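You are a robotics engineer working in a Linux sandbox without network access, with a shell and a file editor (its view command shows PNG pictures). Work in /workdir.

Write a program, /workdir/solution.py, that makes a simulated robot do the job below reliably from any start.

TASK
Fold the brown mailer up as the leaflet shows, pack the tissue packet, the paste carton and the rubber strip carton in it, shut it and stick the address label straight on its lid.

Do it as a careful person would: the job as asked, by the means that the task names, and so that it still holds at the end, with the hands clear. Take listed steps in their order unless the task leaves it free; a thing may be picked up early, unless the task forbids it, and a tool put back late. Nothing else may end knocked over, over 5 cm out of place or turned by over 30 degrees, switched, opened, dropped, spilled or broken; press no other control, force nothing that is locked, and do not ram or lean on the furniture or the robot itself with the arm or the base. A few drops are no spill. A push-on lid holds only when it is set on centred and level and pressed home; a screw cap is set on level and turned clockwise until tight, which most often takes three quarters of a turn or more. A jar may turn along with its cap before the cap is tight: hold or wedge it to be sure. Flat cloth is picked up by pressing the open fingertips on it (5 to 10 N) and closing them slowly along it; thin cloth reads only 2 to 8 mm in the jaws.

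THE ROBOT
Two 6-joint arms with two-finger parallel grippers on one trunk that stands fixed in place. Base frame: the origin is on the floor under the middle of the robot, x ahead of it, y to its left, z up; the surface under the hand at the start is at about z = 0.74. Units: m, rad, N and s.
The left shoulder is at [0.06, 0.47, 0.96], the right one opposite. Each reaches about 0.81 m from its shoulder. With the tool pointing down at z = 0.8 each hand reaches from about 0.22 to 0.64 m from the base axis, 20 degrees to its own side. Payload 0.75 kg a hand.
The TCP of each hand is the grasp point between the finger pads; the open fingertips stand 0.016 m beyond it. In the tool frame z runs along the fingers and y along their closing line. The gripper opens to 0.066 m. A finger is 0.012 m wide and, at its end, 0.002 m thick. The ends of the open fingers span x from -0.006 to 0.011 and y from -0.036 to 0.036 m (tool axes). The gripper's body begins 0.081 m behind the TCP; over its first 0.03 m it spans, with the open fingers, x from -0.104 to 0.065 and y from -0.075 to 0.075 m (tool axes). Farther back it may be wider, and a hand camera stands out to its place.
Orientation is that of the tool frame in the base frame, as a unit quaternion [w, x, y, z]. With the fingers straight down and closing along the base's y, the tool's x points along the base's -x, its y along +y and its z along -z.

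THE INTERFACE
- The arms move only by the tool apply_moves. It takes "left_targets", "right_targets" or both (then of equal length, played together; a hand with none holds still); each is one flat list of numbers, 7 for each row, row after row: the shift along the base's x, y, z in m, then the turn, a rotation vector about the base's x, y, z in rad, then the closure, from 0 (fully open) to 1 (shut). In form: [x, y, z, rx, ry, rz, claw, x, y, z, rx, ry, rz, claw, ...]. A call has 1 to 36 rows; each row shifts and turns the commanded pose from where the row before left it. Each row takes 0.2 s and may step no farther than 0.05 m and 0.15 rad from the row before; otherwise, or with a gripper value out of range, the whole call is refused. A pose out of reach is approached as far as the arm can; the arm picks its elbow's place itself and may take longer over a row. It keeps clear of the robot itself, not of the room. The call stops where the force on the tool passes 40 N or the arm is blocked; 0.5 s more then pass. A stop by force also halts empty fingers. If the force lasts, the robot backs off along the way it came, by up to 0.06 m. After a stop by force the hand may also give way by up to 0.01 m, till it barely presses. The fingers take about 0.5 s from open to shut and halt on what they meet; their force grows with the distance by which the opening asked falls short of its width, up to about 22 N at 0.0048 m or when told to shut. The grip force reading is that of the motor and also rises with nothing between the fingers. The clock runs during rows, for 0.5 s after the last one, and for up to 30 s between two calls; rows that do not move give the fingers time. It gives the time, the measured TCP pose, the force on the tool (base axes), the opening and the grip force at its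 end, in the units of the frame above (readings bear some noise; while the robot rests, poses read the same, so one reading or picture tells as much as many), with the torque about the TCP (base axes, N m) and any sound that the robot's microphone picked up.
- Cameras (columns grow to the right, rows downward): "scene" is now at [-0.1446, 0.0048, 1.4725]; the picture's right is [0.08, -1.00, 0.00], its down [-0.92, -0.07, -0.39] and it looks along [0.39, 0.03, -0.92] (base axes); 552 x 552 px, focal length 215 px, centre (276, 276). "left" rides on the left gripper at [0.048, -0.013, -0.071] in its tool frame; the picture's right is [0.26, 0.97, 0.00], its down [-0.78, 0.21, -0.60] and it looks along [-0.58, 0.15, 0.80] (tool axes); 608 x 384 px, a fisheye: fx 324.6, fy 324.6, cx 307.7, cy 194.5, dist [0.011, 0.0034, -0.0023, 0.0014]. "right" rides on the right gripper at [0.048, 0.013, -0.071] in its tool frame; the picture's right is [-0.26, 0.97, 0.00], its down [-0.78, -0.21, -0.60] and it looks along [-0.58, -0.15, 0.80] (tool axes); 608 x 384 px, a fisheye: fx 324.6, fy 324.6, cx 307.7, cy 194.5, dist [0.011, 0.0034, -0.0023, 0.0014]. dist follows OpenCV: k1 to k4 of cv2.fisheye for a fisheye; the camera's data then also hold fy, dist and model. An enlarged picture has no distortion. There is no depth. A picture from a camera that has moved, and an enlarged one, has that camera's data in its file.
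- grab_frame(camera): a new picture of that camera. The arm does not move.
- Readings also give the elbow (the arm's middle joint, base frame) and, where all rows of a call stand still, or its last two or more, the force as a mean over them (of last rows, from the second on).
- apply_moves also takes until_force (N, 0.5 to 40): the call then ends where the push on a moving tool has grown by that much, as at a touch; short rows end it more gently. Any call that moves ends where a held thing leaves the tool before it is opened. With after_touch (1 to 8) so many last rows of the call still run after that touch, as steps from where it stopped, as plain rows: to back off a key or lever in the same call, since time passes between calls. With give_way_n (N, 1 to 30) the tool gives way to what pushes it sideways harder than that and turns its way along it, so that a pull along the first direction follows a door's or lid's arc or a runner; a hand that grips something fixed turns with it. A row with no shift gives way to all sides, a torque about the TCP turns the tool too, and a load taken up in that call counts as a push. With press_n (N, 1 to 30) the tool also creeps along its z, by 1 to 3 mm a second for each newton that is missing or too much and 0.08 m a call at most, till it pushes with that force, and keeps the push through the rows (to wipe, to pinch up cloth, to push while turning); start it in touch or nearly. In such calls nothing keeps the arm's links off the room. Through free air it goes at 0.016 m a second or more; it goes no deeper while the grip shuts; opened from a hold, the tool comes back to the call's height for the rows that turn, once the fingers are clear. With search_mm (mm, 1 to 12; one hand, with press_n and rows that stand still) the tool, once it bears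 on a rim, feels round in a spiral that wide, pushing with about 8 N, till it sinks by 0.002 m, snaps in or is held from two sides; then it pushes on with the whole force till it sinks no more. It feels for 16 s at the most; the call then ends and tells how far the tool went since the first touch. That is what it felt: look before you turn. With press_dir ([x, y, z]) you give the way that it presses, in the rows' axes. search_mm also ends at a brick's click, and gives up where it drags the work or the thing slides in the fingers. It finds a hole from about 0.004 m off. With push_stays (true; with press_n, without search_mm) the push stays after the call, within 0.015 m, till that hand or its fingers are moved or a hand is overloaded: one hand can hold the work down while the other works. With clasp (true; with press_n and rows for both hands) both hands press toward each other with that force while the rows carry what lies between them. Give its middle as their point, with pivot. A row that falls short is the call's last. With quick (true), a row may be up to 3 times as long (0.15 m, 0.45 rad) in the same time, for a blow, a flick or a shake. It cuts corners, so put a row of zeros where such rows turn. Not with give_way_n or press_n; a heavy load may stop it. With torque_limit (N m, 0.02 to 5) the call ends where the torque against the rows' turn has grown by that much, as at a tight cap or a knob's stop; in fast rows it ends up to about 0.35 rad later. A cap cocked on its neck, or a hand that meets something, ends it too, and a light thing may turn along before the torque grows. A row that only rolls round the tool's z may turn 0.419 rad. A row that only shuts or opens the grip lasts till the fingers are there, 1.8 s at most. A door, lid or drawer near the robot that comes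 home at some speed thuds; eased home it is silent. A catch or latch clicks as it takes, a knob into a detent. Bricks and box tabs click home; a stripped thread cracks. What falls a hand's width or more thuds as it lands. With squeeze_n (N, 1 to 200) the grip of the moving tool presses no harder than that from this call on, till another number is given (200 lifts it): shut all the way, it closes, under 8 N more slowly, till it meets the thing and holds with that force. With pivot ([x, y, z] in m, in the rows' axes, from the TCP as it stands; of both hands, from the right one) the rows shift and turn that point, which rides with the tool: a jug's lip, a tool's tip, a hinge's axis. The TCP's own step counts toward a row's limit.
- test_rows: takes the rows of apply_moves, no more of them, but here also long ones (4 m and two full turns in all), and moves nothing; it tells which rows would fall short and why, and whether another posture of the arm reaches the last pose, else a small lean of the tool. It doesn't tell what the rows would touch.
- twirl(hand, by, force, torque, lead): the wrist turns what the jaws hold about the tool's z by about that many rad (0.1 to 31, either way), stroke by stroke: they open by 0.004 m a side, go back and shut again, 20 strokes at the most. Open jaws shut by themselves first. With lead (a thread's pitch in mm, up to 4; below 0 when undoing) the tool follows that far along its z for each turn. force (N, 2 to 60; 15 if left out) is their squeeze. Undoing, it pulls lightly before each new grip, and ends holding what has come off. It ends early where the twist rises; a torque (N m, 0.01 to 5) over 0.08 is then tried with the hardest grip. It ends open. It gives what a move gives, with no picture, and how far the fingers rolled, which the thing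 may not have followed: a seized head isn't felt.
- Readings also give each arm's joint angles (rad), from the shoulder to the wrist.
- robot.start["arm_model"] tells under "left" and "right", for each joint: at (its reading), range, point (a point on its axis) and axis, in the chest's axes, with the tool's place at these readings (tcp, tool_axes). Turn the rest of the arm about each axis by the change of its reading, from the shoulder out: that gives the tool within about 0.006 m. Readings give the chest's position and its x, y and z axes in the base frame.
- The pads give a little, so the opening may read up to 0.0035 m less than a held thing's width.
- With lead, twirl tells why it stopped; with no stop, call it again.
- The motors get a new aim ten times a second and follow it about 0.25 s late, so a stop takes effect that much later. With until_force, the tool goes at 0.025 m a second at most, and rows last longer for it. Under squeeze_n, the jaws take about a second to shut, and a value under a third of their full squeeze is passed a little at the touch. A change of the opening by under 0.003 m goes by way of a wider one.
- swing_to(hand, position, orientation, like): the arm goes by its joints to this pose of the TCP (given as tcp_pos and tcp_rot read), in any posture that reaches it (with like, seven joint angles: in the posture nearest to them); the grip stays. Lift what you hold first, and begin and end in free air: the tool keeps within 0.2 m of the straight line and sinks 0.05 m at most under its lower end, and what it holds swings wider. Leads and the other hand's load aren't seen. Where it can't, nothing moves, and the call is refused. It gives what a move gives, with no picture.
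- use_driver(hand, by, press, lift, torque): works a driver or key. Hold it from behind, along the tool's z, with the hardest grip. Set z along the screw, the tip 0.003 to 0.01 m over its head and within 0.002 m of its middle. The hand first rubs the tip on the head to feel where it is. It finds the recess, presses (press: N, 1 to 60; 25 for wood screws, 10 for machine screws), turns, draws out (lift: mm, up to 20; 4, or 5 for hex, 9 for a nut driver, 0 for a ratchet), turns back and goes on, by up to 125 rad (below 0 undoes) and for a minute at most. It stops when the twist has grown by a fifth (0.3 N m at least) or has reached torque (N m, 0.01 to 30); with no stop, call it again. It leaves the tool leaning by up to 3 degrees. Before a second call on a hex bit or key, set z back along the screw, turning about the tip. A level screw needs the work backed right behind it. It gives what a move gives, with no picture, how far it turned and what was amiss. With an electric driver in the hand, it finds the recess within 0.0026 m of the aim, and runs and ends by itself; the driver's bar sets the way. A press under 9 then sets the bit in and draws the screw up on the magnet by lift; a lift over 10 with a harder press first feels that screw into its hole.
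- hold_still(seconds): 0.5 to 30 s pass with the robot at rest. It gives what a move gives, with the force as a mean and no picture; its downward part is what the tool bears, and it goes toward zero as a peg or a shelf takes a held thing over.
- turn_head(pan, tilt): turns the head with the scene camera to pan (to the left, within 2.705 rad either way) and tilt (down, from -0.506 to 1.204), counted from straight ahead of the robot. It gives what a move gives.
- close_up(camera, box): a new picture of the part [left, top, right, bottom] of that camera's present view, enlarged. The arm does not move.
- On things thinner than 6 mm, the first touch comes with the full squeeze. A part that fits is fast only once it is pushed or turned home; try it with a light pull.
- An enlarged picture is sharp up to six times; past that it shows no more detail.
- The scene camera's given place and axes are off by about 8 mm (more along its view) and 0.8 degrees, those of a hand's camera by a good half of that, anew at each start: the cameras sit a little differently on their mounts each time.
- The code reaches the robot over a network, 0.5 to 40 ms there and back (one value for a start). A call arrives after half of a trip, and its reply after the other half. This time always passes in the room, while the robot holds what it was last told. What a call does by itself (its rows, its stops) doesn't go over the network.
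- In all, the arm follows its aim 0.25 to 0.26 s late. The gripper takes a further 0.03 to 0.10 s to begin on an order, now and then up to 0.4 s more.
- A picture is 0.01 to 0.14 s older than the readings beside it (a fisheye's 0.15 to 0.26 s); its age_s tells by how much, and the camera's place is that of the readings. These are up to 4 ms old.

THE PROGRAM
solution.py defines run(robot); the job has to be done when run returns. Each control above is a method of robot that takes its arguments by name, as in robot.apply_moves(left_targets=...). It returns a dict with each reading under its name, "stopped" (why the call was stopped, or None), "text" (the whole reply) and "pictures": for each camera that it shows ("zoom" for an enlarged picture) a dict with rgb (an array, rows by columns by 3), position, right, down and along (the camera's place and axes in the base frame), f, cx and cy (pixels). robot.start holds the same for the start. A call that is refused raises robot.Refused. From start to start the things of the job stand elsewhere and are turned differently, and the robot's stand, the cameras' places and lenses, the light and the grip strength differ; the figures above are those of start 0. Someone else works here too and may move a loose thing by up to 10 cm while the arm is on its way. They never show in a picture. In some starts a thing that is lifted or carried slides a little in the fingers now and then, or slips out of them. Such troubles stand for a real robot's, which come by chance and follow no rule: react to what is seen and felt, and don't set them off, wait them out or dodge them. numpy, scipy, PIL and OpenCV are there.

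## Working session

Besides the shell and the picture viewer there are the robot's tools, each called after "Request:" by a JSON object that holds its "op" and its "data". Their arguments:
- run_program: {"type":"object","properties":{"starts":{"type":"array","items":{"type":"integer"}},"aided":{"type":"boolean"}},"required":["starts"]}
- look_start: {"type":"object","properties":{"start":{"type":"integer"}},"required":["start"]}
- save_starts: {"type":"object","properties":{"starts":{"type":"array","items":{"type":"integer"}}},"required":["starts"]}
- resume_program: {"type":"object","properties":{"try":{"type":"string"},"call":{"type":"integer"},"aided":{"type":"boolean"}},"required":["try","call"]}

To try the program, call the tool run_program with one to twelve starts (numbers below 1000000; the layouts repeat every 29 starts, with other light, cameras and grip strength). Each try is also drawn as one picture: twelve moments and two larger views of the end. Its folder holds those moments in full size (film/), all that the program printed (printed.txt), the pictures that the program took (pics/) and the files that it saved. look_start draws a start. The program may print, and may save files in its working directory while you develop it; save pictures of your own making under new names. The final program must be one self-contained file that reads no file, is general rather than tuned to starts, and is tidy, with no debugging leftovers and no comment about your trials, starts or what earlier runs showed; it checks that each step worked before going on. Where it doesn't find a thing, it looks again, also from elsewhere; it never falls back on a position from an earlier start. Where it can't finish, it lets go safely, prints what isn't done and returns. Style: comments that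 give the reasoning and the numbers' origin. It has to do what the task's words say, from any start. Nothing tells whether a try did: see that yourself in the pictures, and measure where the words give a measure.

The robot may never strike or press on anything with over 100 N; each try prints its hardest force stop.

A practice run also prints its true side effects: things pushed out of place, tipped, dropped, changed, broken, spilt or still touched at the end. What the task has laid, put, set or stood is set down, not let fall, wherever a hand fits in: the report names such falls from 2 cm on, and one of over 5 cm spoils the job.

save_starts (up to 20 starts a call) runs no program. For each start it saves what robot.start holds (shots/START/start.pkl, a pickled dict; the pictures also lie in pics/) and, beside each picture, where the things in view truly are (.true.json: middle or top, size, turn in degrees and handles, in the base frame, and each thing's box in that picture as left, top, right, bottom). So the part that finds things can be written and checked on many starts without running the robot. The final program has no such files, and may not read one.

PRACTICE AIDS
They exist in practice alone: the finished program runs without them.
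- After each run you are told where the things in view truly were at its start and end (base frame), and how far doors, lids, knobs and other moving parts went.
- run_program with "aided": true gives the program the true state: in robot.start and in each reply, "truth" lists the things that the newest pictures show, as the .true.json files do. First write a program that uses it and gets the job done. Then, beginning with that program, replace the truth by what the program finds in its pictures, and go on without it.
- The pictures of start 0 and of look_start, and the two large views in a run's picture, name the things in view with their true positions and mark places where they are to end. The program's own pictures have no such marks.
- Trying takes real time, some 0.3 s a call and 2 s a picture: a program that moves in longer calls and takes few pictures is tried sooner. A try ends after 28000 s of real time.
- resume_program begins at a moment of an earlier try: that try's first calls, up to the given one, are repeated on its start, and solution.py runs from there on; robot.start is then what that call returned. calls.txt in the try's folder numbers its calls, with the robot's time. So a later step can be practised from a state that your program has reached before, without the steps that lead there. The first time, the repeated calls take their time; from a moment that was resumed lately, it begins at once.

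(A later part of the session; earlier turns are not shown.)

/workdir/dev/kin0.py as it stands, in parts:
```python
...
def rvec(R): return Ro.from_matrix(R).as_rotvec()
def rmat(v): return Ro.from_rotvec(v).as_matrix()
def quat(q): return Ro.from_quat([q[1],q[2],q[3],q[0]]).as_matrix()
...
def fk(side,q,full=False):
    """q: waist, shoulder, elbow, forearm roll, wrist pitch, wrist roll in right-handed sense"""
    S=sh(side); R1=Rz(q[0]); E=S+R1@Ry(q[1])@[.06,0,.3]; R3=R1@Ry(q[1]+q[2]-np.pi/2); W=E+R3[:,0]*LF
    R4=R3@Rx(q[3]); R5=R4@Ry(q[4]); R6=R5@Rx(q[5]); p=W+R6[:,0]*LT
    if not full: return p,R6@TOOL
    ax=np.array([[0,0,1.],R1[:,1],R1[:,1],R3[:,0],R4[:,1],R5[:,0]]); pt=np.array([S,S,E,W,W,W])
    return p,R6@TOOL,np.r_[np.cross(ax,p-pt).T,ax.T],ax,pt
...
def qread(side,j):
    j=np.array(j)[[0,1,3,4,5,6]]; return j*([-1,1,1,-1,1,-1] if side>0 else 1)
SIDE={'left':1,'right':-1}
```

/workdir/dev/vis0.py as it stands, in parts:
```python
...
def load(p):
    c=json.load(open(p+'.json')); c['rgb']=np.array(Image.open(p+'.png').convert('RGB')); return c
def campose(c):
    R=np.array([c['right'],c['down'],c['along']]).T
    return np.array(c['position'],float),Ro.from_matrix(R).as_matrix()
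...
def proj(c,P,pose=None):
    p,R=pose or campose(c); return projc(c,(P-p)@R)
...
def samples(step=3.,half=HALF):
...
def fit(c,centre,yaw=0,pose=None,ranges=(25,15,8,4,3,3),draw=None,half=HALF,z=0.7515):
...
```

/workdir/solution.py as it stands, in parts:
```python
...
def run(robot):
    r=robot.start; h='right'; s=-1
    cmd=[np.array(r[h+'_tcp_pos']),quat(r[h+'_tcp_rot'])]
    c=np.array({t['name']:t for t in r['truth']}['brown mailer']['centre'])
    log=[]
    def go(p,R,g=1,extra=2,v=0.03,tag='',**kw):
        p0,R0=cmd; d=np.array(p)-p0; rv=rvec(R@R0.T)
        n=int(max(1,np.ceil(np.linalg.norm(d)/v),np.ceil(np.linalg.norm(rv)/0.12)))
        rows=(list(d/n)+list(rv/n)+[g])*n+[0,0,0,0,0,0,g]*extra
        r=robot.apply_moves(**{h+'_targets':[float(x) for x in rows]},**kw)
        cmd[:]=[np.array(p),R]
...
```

```bash
cd /workdir
cat > /tmp/pnp.py <<'E'
import sys,pickle; sys.path.insert(0,'dev')
from vis0 import *
from kin0 import *
out={}
for run,yaw in(('005_start13',-0.006),('005_start21',0.004)):
  c,log=pickle.load(open(f'runs/{run}/log.pkl','rb'))
  for h,s in SIDE.items():
    L=[e for e in log if e['h']==h]; rows=[]; qp=None
    for e in L:
        r=e['r']; q=qread(s,r[h+'_joint angles'])
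        if 'pic' in e and qp is not None:
            p,R,n,err,d=fit(e['pic'],c,yaw,ranges=(50,40,30,20,12,8,4,3,3))
            rows.append(dict(q=q,dq=q-qp,r=r,cam={k:v for k,v in e['pic'].items() if k!='rgb'},p=p,R=R,n=n,err=err,d=d))
        qp=q
    print(run,h,[(r['n'],round(r['err'],2)) for r in rows])
    out[run,h]=(c,yaw,rows)
pickle.dump(out,open('my/pnp.pkl','wb'))
E
python3 /tmp/pnp.py
cat > /tmp/t.py <<'E'
import sys,pickle; sys.path.insert(0,'dev')
from vis0 import *
from kin0 import *
np.set_printoptions(precision=1,suppress=True,linewidth=200)
out=pickle.load(open('my/pnp.pkl','rb'))
def G(f):
    ax,pt=f[3],f[4]; g=np.array([0,0,-9.81]); ms=[(0.8,(pt[1]+pt[2])/2,2),(0.9,(pt[2]+pt[3])/2,4),(0.8,pt[3]+f[1][:,2]*0.085-f[1][:,0]*0.017,6)]
    return np.array([sum(m*np.cross(p-pt[j],g)@ax[j] for m,p,n in ms if j<n) for j in range(6)])
for (run,h),(c,yaw,rows) in out.items():
    s=SIDE[h]; rows=[r for r in rows if r['err']<0.45 and r['n']>60]
    for r in rows:
        f=fk(s,r['q'],True); r['f']=f; r['G']=G(f); r['p0'],r['R0']=campose(r['cam']); rr=r['r']
        F=np.array(rr[h+'_mean force']); M=np.array(rr[h+'_moment'])
        r['tau']=np.r_[np.cross(f[3][:3],f[4][3]-f[4][:3])@F,(f[2][3:].T@M)[3:]]
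        r['tcp']=np.array(rr[h+'_tcp_pos'])
    print(run,h,len(rows))
    for name,mask in(('off+mount',[1,0,0,0]),('+flex',[1,1,0,0]),('+flex+gsign',[1,1,1,0]),('+flex+dir',[1,1,0,1]),('all',[1,1,1,1])):
        A=[];b=[]
        for r in rows:
            J=r['f'][2]; Rt=r['f'][1]; dR=r['R']@r['R0'].T
            obs=np.r_[r['p']+dR@(r['tcp']-r['p0'])-r['tcp'],rvec(dR)]
            X=np.zeros((6,6));X[:3,:3]=Rt;X[3:,3:]=Rt
            W=np.zeros((6,3)); W[:2,:2]=np.eye(2); W[:3,2]=np.cross([0,0,1],r['tcp']-c); W[5,2]=1
            dirn=np.clip(-r['tau']/[.35,2.5,1.5,.1,.33,.06],-1,1)
            A.append(np.c_[J,X,W,J*r['G']*mask[1],J*np.tanh(r['G']/0.05)*mask[2],J*dirn*mask[3]]); b.append(obs)
        A=np.array(A);b=np.array(b); w=np.array([1,1,1,.15,.15,.15])[None,:]/0.0005
        pr=np.r_[[.01]*6,[.003]*3,[.006]*3,.001,.001,.005,[.02]*6,[.01]*6,[.01]*6]
        x=np.linalg.lstsq(np.r_[(A*w[...,None]).reshape(-1,A.shape[2]),np.diag(1/pr)],np.r_[(b*w).ravel(),0*pr],rcond=None)[0]
        e=(A@x-b)*1000
        print('  ',name,'res',e.std(0), *([x[:6]*1e3,x[6:12]*1e3,x[12:15]*1e3,'\n      flex',x[15:21]*1e3,'gs',x[21:27]*1e3,'dir',x[27:]*1e3] if name=='all' else []))
    print('   raw',b.mean(0)*1000,b.std(0)*1000)
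E
python3 /tmp/t.py
```

```text
005_start13 left [(116, 0.25), (134, 0.22), (134, 0.2), (153, 0.22), (67, 0.23), (181, 0.27), (184, 0.28), (119, 0.25), (105, 0.24), (128, 0.21), (168, 0.24), (168, 0.19), (167, 0.26), (99, 0.27), (140, 0.27), (166, 0.26), (163, 0.3), (159, 0.28), (84, 0.14), (77, 0.19), (172, 0.31), (177, 0.32), (118, 0.16), (74, 0.25), (112, 0.2), (196, 0.28), (195, 0.29), (150, 0.31), (147, 0.4), (159, 0.29), (157, 0.28)]
005_start13 right [(108, 0.27), (93, 0.33), (79, 0.26), (101, 0.22), (130, 0.36), (106, 0.25), (115, 0.27), (143, 0.2), (196, 0.25), (107, 0.26), (186, 0.23), (186, 0.22), (169, 0.22), (186, 0.24), (149, 0.22), (125, 0.21), (146, 0.23), (168, 0.32), (133, 0.17), (145, 0.22), (137, 0.23), (140, 0.25), (107, 0.2), (146, 0.2), (105, 0.28), (130, 0.26), (135, 0.24), (101, 0.21), (140, 0.29), (142, 0.3), (128, 0.26)]
005_start21 left [(33, 0.24), (151, 0.21), (145, 0.21), (162, 0.25), (132, 0.22), (133, 0.27), (186, 0.28), (119, 0.21), (116, 0.29), (168, 0.28), (183, 0.24), (163, 0.23), (158, 0.26), (103, 0.23), (179, 0.28), (147, 0.28), (132, 0.27), (168, 0.31), (72, 0.24), (157, 0.28), (182, 0.31), (186, 0.29), (84, 0.25), (87, 0.19), (120, 0.21), (192, 0.29), (165, 0.32), (194, 0.25), (145, 0.32), (151, 0.28), (135, 0.36)]
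005_start21 right [(42, 0.42), (91, 0.23), (107, 0.23), (84, 0.14), (128, 0.33), (169, 0.25), (168, 0.22), (79, 1.19), (233, 0.23), (101, 0.31), (168, 0.2), (173, 0.18), (168, 0.22), (174, 0.25), (188, 0.29), (176, 0.28), (178, 0.28), (205, 0.27), (193, 0.19), (193, 0.26), (154, 0.15), (157, 0.16), (110, 0.29), (169, 0.2), (115, 0.24), (156, 0.22), (154, 0.21), (121, 0.18), (185, 0.3), (191, 0.27), (187, 0.26)]
005_start13 left 31
   off+mount res [0.8 0.9 0.7 4.7 3.8 3.4]
   +flex res [0.8 0.8 0.6 4.9 3.8 3.2]
   +flex+gsign res [0.8 0.8 0.6 5.  3.9 3.2]
   +flex+dir res [0.8 0.8 0.6 4.9 4.  2.8]
   all res [0.8 0.8 0.6 5.  4.1 2.8] [ -3.2   5.8  -4.7 -28.4 -40.7 -34.1] [  2.2   3.6  -1.7   9.9   5.9 -12.3] [-2.9  2.7 15.7] 
      flex [ 0.  -1.3  2.1 -3.2 -5.6  2.1] gs [ 0.   5.8 -4.7 -0.3 -2.4 -3.5] dir [-0.3  0.4 -0.6 -0.8 -0.4 -1.5]
   raw [ -4.1  -2.9   1.3 -51.4  11.6  70. ] [ 4.6  3.8  1.5 21.9  8.1 13.6]
005_start13 right 31
   off+mount res [1.  0.6 1.  4.4 6.  3.6]
   +flex res [1.  0.6 1.  4.6 6.  3.7]
   +flex+gsign res [1.  0.6 1.  4.6 6.  3.8]
   +flex+dir res [1.  0.6 1.  4.6 5.9 3.8]
   all res [0.9 0.6 1.  4.6 6.  3.8] [  4.5   4.3  -5.5 -16.9   9.1 -64.3] [ -3.7  -1.7  -1.7 -12.1  -6.9 -23.1] [1.  1.2 3.7] 
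      flex [-0.  -0.8  3.5 -4.7  8.5 -3.2] gs [ 0.   4.3 -5.5  1.1 -0.9  0.2] dir [ 0.3  0.2  0.1  0.1 -0.8 -0.9]
   raw [  1.7  -1.8  -0.6 -13.  -30.7  99.2] [ 2.3  2.5  1.6 14.9 19.1  5.8]
005_start21 left 30
   off+mount res [0.6 0.5 0.6 3.2 3.4 2.6]
   +flex res [0.6 0.5 0.5 3.2 3.4 2.2]
   +flex+gsign res [0.6 0.5 0.5 3.1 3.6 2.1]
   +flex+dir res [0.6 0.5 0.5 3.3 3.3 2.2]
   all res [0.6 0.5 0.5 3.1 3.4 2.1] [ -3.5   8.1 -11.6  -6.3 -12.4 -52.5] [  5.8   2.8  -2.4   3.2  -5.1 -18.9] [-1.7  1.7  8.9] 
      flex [ 0.  -1.1  5.1  7.5 -5.  -0.2] gs [ -0.    8.1 -11.6  -1.9  -0.5  -5.7] dir [ 0.2 -0.3 -0.6  0.1 -0.6 -0.4]
   raw [ -6.6   0.5  -0.5 -15.8  11.5  72.9] [ 2.8  3.3  1.8 18.4 17.8  4.7]
005_start21 right 29
   off+mount res [0.7 0.7 1.3 4.6 3.8 3. ]
   +flex res [0.7 0.7 1.2 4.7 3.7 3. ]
   +flex+gsign res [0.6 0.7 1.2 4.6 3.7 3. ]
   +flex+dir res [0.6 0.7 1.2 4.8 3.8 3. ]
   all res [0.6 0.7 1.2 4.7 3.8 3. ] [-3.7  3.8 -9.3  5.9 -2.3 25.6] [10.8  0.5 -8.8  2.4 -2.5  9.2] [-0.1  0.5 -5.3] 
      flex [ -0.   -0.6   6.3 -11.4   6.5  -3.4] gs [ 0.   3.8 -9.3  1.3 -1.4 -2.2] dir [ 0.2  0.9  0.5 -0.2 -0.7 -0.7]
   raw [ -6.9  -3.6   5.3  -0.4  13.4 -44.9] [4.4 7.9 3.  7.4 7.4 3.6]
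```

```bash
cd /workdir; rm -f my/a.png; cat > /tmp/t.py <<'E'
import sys,pickle; sys.path.insert(0,'dev')
from vis0 import *
from kin0 import *
ims=[]
for run in('005_start13','005_start21'):
    c,log=pickle.load(open(f'runs/{run}/log.pkl','rb'))
    Z=[e for e in log if 'zoom' in e]
    for e in Z: print(e['h'],e['r'][e['h']+'_width'],e['zoom']['rgb'].shape,e['zoom']['f'],e['zoom']['cx'],e['zoom']['cy'],e['pic']['f'],e['pic']['cx'],e['pic']['cy'],e['pic']['dist'],e['zoom']['along'],e['pic']['along'])
    ims+= [Z[k]['zoom']['rgb'] for k in((0,2,3,5) if run.endswith('13') else (0,3))]
Image.fromarray(np.vstack([np.hstack(ims[i:i+2]) for i in(0,2,4)])).save('my/a.png')
E
python3 /tmp/t.py
```

```text
left 0.0661 (608, 608, 3) 574.2 322.1 416.7 324.6 307.7 194.5 [ 0.011   0.0034 -0.0023  0.0014] [ 0.572   0.166  -0.8033] [ 0.572   0.166  -0.8033]
left 0.0402 (608, 608, 3) 574.2 322.1 416.7 324.6 307.7 194.5 [ 0.011   0.0034 -0.0023  0.0014] [ 0.5714  0.1668 -0.8035] [ 0.5714  0.1668 -0.8035]
left 0.02 (608, 608, 3) 574.2 322.1 416.7 324.6 307.7 194.5 [ 0.011   0.0034 -0.0023  0.0014] [ 0.5704  0.1685 -0.804 ] [ 0.5704  0.1685 -0.804 ]
right 0.0659 (608, 608, 3) 574.2 322.1 416.7 324.6 307.7 194.5 [ 0.011   0.0034 -0.0023  0.0014] [ 0.5821 -0.1408 -0.8008] [ 0.5821 -0.1408 -0.8008]
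right 0.0399 (608, 608, 3) 574.2 322.1 416.7 324.6 307.7 194.5 [ 0.011   0.0034 -0.0023  0.0014] [ 0.5815 -0.1441 -0.8006] [ 0.5815 -0.1441 -0.8006]
right 0.0199 (608, 608, 3) 574.2 322.1 416.7 324.6 307.7 194.5 [ 0.011   0.0034 -0.0023  0.0014] [ 0.5816 -0.1438 -0.8006] [ 0.5816 -0.1438 -0.8006]
left 0.0659 (608, 608, 3) 574.2 322.1 416.7 324.6 307.7 194.5 [ 0.011   0.0034 -0.0023  0.0014] [ 0.5719  0.174  -0.8017] [ 0.5719  0.174  -0.8017]
left 0.04 (608, 608, 3) 574.2 322.1 416.7 324.6 307.7 194.5 [ 0.011   0.0034 -0.0023  0.0014] [ 0.5686  0.1727 -0.8043] [ 0.5686  0.1727 -0.8043]
left 0.0201 (608, 608, 3) 574.2 322.1 416.7 324.6 307.7 194.5 [ 0.011   0.0034 -0.0023  0.0014] [ 0.5687  0.1703 -0.8047] [ 0.5687  0.1703 -0.8047]
right 0.0661 (608, 608, 3) 574.2 322.1 416.7 324.6 307.7 194.5 [ 0.011   0.0034 -0.0023  0.0014] [ 0.5799 -0.1366 -0.8032] [ 0.5799 -0.1366 -0.8032]
right 0.0401 (608, 608, 3) 574.2 322.1 416.7 324.6 307.7 194.5 [ 0.011   0.0034 -0.0023  0.0014] [ 0.5798 -0.1372 -0.8032] [ 0.5798 -0.1372 -0.8032]
right 0.0202 (608, 608, 3) 574.2 322.1 416.7 324.6 307.7 194.5 [ 0.011   0.0034 -0.0023  0.0014] [ 0.5802 -0.1372 -0.8028] [ 0.5802 -0.1373 -0.8028]
```

View /workdir/my/a.png

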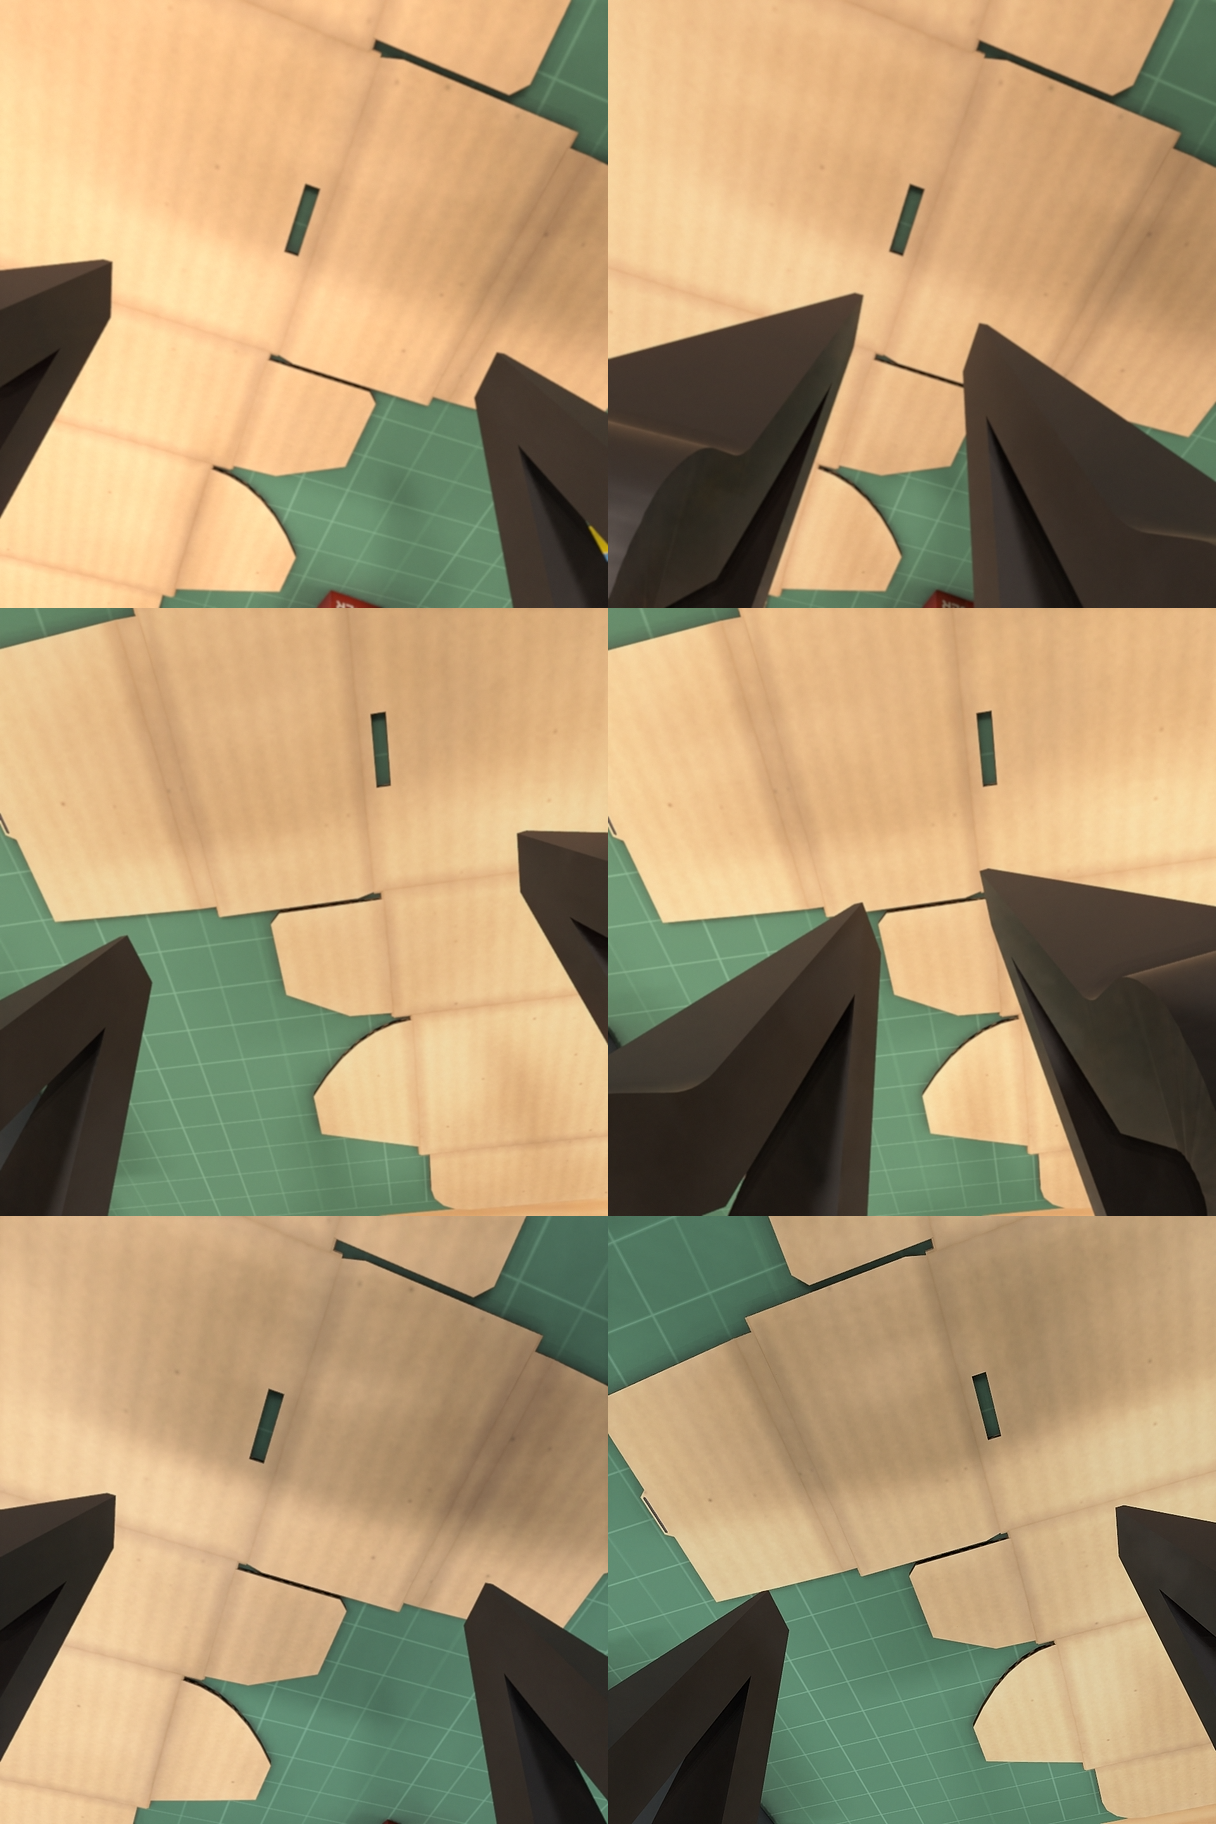

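```bash
cd /workdir; rm -f my/a.png; cat > /tmp/fing.py <<'E'
import sys,pickle; sys.path.insert(0,'dev')
from vis0 import *
from kin0 import *
np.set_printoptions(precision=2,suppress=True,linewidth=200)
def fpts(m,w):
    xa,xb,sb,sa,so,t=m; P=[];T=[];N=[]
    for s in(1,-1):
        for a,d,L,out in(((xa,w/2,.016),(xb-xa,0,0),np.linspace(.15,.85,8),(0,-1,1)),((xb,w/2,.016),(-sb,0,-1),np.linspace(.002,.035,16),(-1,-1,0)),((xa,w/2+t,.016),(sa,so,-1),np.linspace(.002,.03,16),(1,1,0))):
            for l in L: P.append((np.array(a)+l*np.array(d))*[1,s,1]); T.append(np.array(d)*[1,s,1]/np.linalg.norm(d)); N.append(np.array([0.002,w/2+0.003,-0.005])*[1,s,1])
    return np.array(P),np.array(T),np.array(N)
def edges(c,pose,m,w,rg):
    P,T,In=fpts(m,w); uv=proj(c,P,pose); t=proj(c,P+T*1e-4,pose)-uv; t/=np.linalg.norm(t,axis=1)[:,None]
    n=np.c_[t[:,1],-t[:,0]]; n*=np.sign(((uv-proj(c,In,pose))*n).sum(1))[:,None]
    V=c['V']; s=np.arange(-rg-2,rg+2.01,0.5); Q=uv[:,None]+n[:,None]*s[None,:,None]
    v=map_coordinates(V,[Q[...,1],Q[...,0]],order=1,mode='nearest')
    d=(v[:,5:-3]-v[:,3:-5])*(v[:,:-8]<90)*(v[:,8:]>95)
    k=d.argmax(1); ok=d.max(1)>8; i=np.arange(len(k)); km=np.clip(k,1,d.shape[1]-2); a,b,e=d[i,km-1],d[i,km],d[i,km+1]
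    off=s[4:-4][km]+0.5*np.clip(0.5*(a-e)/np.minimum(a-2*b+e,-1e-6),-1,1)
    return ok,uv+n*off[:,None],n
def mount(p0,R0,x): return p0+x[:3],rmat(x[3:])@R0
cams=[]
def nominal(c,r,h):
    p,R=campose(c); Rt=quat(r[h+'_tcp_rot']); return Rt.T@(p-r[h+'_tcp_pos']),Rt.T@R
NOM={h:[] for h in SIDE}
for s in range(29):
    r=pickle.load(open(f'shots/{s}/start.pkl','rb'))
    for h in SIDE: cams.append((h,[(r['pictures'][h],r[h+'_width'])])); NOM[h].append(nominal(r['pictures'][h],r,h))
for run in('005_start13','005_start21'):
    c,log=pickle.load(open(f'runs/{run}/log.pkl','rb'))
    for h in SIDE: cams.append((h,[(e['pic'],e['r'][h+'_width']) for e in log if 'zoom' in e and e['h']==h]))
for h in SIDE:
    NOM[h]=(np.mean([a for a,b in NOM[h]],0),Ro.from_matrix([b for a,b in NOM[h]]).mean().as_matrix()); print(h,NOM[h][0]*1000,NOM[h][1].T.round(4).tolist())
for h,L in cams:
    for c,w in L: c['V']=cv2.GaussianBlur(c['rgb'].max(2).astype(np.float32),(0,0),0.7)
m=np.array([0.006,-0.006,0.25,0.2,0.3,0.002]); X=np.zeros((len(cams),6)); PR=np.array([.005]*3+[.007]*3)
for rg in(45,40,30,20,12,8,4,3):
    E=[[edges(c,mount(*NOM[h],x),m,w,rg) for c,w in L] for (h,L),x in zip(cams,X)]
    def r1(i,x,m):
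        h,L=cams[i]; return np.concatenate([((proj(c,fpts(m,w)[0][ok],mount(*NOM[h],x))-t[ok])*n[ok]).sum(1) for (c,w),(ok,t,n) in zip(L,E[i])])
    for it in range(4):
        H=np.zeros((6,6)); g=np.zeros(6); keep=[]
        for i in range(len(cams)):
            r=r1(i,X[i],m); W=1/(1+(r/max(.7,rg/4))**2)
            Jx=np.array([(r1(i,X[i]+e,m)-r)/1e-5 for e in np.eye(6)*1e-5]).T; Jm=np.array([(r1(i,X[i],m+e)-r)/1e-5 for e in np.eye(6)*1e-5]).T
            A=np.linalg.inv(Jx.T@(W[:,None]*Jx)+np.diag(1/PR**2)); B=Jx.T@(W[:,None]*Jm); a=Jx.T@(W*r)+X[i]/PR**2
            H+=Jm.T@(W[:,None]*Jm)-B.T@A@B; g+=Jm.T@(W*r)-B.T@A@a; keep.append((A,B,a))
        H[5,5]+=1e9
        dm=-np.linalg.solve(H,g); m=m+dm
        for i,(A,B,a) in enumerate(keep): X[i]-=A@(a+B@dm)
    print(rg,m*[1e3,1e3,1,1,1,1e3],np.median(np.abs(np.concatenate([r1(i,X[i],m) for i in range(len(cams))]))))
print(m.tolist(),X.mean(0)*1e3,X.std(0)*1e3,abs(X).max(0)*1e3); print(X[-4:]*1e3); print(X[[26,27,42,43]]*1e3)
print([ (int(E[i][0][0].sum()),round(float(np.median(abs(r1(i,X[i],m)))),2)) for i in range(len(cams))])
pickle.dump((m,X,NOM),open('my/fing.pkl','wb'))
E
python3 /tmp/fing.py
```

```text
left [ 48.21 -12.73 -71.6 ] [[0.2563, 0.9666, -0.0], [-0.7759, 0.2057, -0.5964], [-0.5765, 0.1529, 0.8027]]
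right [ 48.11  12.78 -71.16] [[-0.2561, 0.9667, 0.0008], [-0.776, -0.2051, -0.5964], [-0.5764, -0.1534, 0.8027]]
45 [ 9.13 -1.24  0.17  0.25  0.25  1.67] 0.576391999170555
40 [ 8.25 -1.87  0.16  0.25  0.28  1.54] 0.32440507604095126
30 [ 8.28 -1.82  0.16  0.25  0.29  1.43] 0.3097659023608193
20 [ 8.34 -1.74  0.16  0.24  0.29  1.33] 0.29828838177487105
12 [ 8.39 -1.7   0.16  0.24  0.3   1.24] 0.28207467077133225
8 [ 8.44 -1.66  0.17  0.24  0.3   1.14] 0.27475062872185263
4 [ 8.52 -1.57  0.17  0.24  0.3   1.04] 0.27420919422081236
3 [ 8.59 -1.49  0.17  0.24  0.31  0.95] 0.2718656442295504
[0.008587467768930213, -0.00148606171855152, 0.17492368301082892, 0.24047751113188323, 0.30962187810213104, 0.0009522257690044104] [ 0.    0.3   0.21  0.33 -0.08 -0.29] [ 4.38  3.16  4.98 14.34  4.8   5.51] [ 9.54  6.19 13.39 23.67 11.92 19.79]
[[  0.86   3.61  -0.37   4.01  10.76   3.52]
 [ -3.56  -2.67  -1.43 -14.5   -0.89   4.07]
 [  4.69   3.74  -2.5    8.52  11.47   0.25]
 [  8.42  -1.32  -7.88 -11.93  11.63   1.87]]
[[  1.7    4.37  -0.3    8.12   2.81   9.84]
 [ -3.18  -3.47  -1.55 -21.26  -2.6    1.68]
 [  5.5    3.93  -1.9    8.44   2.02   2.96]
 [  9.08  -1.46  -7.38 -11.42   5.62  -0.18]]
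[(80, 0.24), (75, 0.21), (80, 0.31), (59, 0.3), (79, 0.33), (80, 0.22), (80, 0.28), (62, 0.26), (80, 0.2), (61, 0.31), (80, 0.3), (74, 0.14), (80, 0.34), (55, 0.22), (80, 0.17), (72, 0.25), (80, 0.22), (74, 0.18), (80, 0.35), (74, 0.32), (80, 0.2), (59, 0.28), (80, 0.31), (76, 0.21), (80, 0.33), (73, 0.24), (80, 0.2), (73, 0.31), (71, 0.18), (76, 0.37), (80, 0.13), (72, 0.28), (80, 0.24), (70, 0.29), (80, 0.26), (75, 0.34), (79, 0.19), (72, 0.27), (80, 0.19), (67, 0.24), (80, 0.16), (74, 0.34), (80, 0.21), (77, 0.25), (80, 0.29), (72, 0.17), (80, 0.28), (61, 0.5), (78, 0.21), (78, 0.22), (80, 0.2), (68, 0.3), (74, 0.24), (74, 0.3), (80, 0.27), (57, 0.28), (80, 0.24), (75, 0.3), (79, 0.45), (80, 0.6), (80, 0.38), (80, 0.47)]
```

```bash
cd /workdir; python3 - <<'E'
s=open('/tmp/fing.py').read()
s=s.replace("xa,xb,sb,sa,so,t=m;","xa,xb,sb,sa,so,t,dy,si=m; w=w+2*dy;").replace("(-sb,0,-1)","(-sb,si,-1)")
s=s.replace("m=np.array([0.006,-0.006,0.25,0.2,0.3,0.002])","m=np.array([0.0085,-0.0015,0.17,0.24,0.3,0.001,0,0])")
s=s.replace("H=np.zeros((6,6)); g=np.zeros(6)","H=np.zeros((8,8)); g=np.zeros(8)").replace("(r1(i,X[i],m+e)-r)/1e-5 for e in np.eye(6)","(r1(i,X[i],m+e)-r)/1e-5 for e in np.eye(8)").replace("[1e3,1e3,1,1,1,1e3]","[1e3,1e3,1,1,1,1e3,1e3,1]").replace("H[5,5]+=1e9","H[5,5]+=1e8")
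s=s.replace("print([ (int","print(X[0:58:2].mean(0)*1e3,X[1:58:2].mean(0)*1e3);print([ (int").replace("for i in range(len(cams))])\npickle","for i in range(len(cams))][-12:])\npickle")
open('/tmp/fing.py','w').write(s)
E
python3 /tmp/fing.py | tail -14
```

```text
8 [ 8.42 -1.44  0.36  0.2   0.43  1.99 -0.05  0.1 ] 0.13096304802334918
4 [ 8.42 -1.42  0.36  0.2   0.43  2.01 -0.05  0.1 ] 0.12684287006075934
3 [ 8.42 -1.41  0.36  0.2   0.43  2.03 -0.05  0.1 ] 0.12616553567328592
[0.00841696816882942, -0.001414271833404952, 0.3556712982218492, 0.20301985264011727, 0.42862989533166607, 0.0020267564953366252, -4.542603194784298e-05, 0.09758426517008842] [ 0.    0.28  0.64 -0.03  0.01 -0.37] [4.78 2.82 5.   3.86 3.22 5.14] [10.41  8.06 13.86 11.96  6.87 20.82]
[[  1.68   4.07  -0.17   3.98   6.87  13.34]
 [ -3.41  -2.51  -1.41 -11.96  -0.3    0.71]
 [  6.02   2.77  -1.68  -2.33   0.34   1.88]
 [  9.77   0.18  -6.98   1.63   1.39   3.05]]
[[ 1.81  3.19 -0.02 -1.92  2.65  7.3 ]
 [-3.46 -1.84 -1.39 -7.42 -0.46  5.35]
 [ 6.12  2.58 -1.35 -2.78 -3.03  0.29]
 [ 9.81  0.01 -6.9   0.29  0.27  2.3 ]]
[-0.23  0.25  1.64 -0.26  0.2  -1.04] [-0.26  0.2   0.08  0.49 -0.48 -0.4 ]
[(80, 0.11), (69, 0.16), (74, 0.12), (74, 0.11), (80, 0.11), (61, 0.1), (80, 0.12), (73, 0.07), (78, 0.21), (78, 0.18), (80, 0.13), (79, 0.13)]
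```

```bash
cd /workdir
cat > /tmp/t.py <<'E'
import sys,pickle; sys.path.insert(0,'dev')
from vis0 import *
from kin0 import *
np.set_printoptions(precision=1,suppress=True,linewidth=200)
out=pickle.load(open('my/pnp.pkl','rb'))
P2,N2=samples(); n0=len(P2)//2
pics=[]
for (run,h),(c,yaw,rows) in out.items():
    for r in rows:
        if r['err']<0.45 and r['n']>90: pics.append((r,c,yaw))
# unknown: normal offset of each half-sample ; plus thickness term for faces turned to the camera
H=np.zeros((n0+3,n0+3)); g=np.zeros(n0+3); cnt=np.zeros(n0)
for r,c,yaw in pics:
    P,N,t,n,idx=r['d']; cam=r['cam']; p,R=r['p'],r['R']
    f=lambda P,p,R,cam=cam:((proj(cam,P,(p,R))-t)*n).sum(1)
    e=f(P,p,R); W=1/(1+(e/0.7)**2)
    Jx=np.array([(f(P,p+d[:3],rmat(d[3:])@R)-e)/1e-5 for d in np.eye(6)*1e-5]).T
    Jm=np.zeros((len(e),n0+3)); dn=(f(P+N*1e-5,p,R)-e)/1e-2; Jm[np.arange(len(e)),idx%n0]=dn
    facing=((p-P)*N).sum(1)>0
    Jm[:,n0]=facing*(f(P-[0,0,1e-5],p,R)-e)/1e-2; Jm[:,n0+1]=1
    c2=dict(cam); c2['f']=cam['f']+.01; c2['fy']=cam['fy']+.01; Jm[:,n0+2]=(f(P,p,R,c2)-e)/.01
    A=np.linalg.inv(Jx.T@(W[:,None]*Jx)); B=Jx.T@(W[:,None]*Jm)
    H+=Jm.T@(W[:,None]*Jm)-B.T@A@B; g+=Jm.T@(W*e)-B.T@A@(Jx.T@(W*e)); np.add.at(cnt,idx%n0,1)
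H[np.arange(n0),np.arange(n0)]+=0.5
x=-np.linalg.solve(H,g); print('thick,px,f',x[n0:].round(2))
last=None
for i in range(n0):
    if last is None or abs(N2[i]-last).max()>1e-6: print('\nN',N2[i].round(2),end=' ')
    last=N2[i]
    if cnt[i]>8 and i%2==0: print(P2[i]*1000+N2[i]*x[i],end='')
E
python3 /tmp/t.py
```

```text
thick,px,f [ 0.2 -0.  -0. ]

N [-1.  0.] 
N [-1.   0.1] [-102.8   92.5][-102.3  101.2]
N [-0.9  0.5] [-100.8  110.2][-97.3 116.2][-93.8 122.1][-90.3 128. ]
N [-0.  1.] [-84.5 133.2][-77.5 133.2][-70.5 133.2][-63.5 133.2][-56.5 133.2]
N [0.8 0.6] 
N [1. 0.] 
N [-1.  0.] [-48.8 129.8][-48.8 136. ][-48.8 142.3][-48.8 148.5]
N [-1.  0.] [-44.6 156.7][-44.3 163.2][-44.  169.6][-43.7 176.1][-43.4 182.5][-43. 189.][-42.7 195.4][-42.3 201.8][-42.  208.3]
N [-0.  1.] [-39.5 213.8][-32.8 213.8][-26.  213.8][-19.2 213.7][-12.5 213.8][ 15.9 213.7][ 22.6 213.7][ 29.4 213.7][ 36.1 213.7]
N [1. 0.] [ 41.8 211.5][ 42.3 205.1][ 42.6 198.6][ 42.9 192.2][ 43.3 185.7][ 43.5 179.3][ 43.9 172.9][ 44.2 166.4][ 44.5 160. ][ 44.6 153.5]
N [1. 0.] [ 48.9 145.4][ 48.9 139.1][ 48.9 132.9]
N [-1.  0.] 
N [-0.8  0.6] [ 51.9 130.1]
N [-0.  1.] [ 60.  133.1][ 67.  133.1][ 74.  133.1][ 81.  133.1]
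N [0.9 0.5] [ 88.6 131. ][ 92.1 125.1][ 95.6 119.2][ 99.1 113.2]
N [1.  0.1] [102.3 105.5][102.8  96.8]
N [-0.9  0.5] [111.   94.3][114.9 101.7]
N [-0.7  0.7] [120.3 108.8][125.5 114.4]
N [-0.6  0.8] [132.2 120.2][138.9 125.2][145.8 129.8]
N [-0.  1.] [154.  130.7][161.  130.7][168.  130.7]
N [0.9 0.3] [174.  128.4][176.3 122.1][178.6 115.9][180.8 109.6][183.  103.3][185.1  97. ][187.3  90.7][189.5  84.5]
N [-0.  1.] [202.8  77.3][209.2  77.3][215.8  77.4][222.2  77.4]
N [0.3 0.9] [230.3  76.6]
N [0.8 0.7] [241.4  70.9]
N [1. 0.] 
N [-0.  1.] [-5.1 84.3][ 1.7 84.3][ 8.5 84.4]
N [-0. -1.] [ 5.1 88.9][-1.7 88.9][-8.5 88.9]
```

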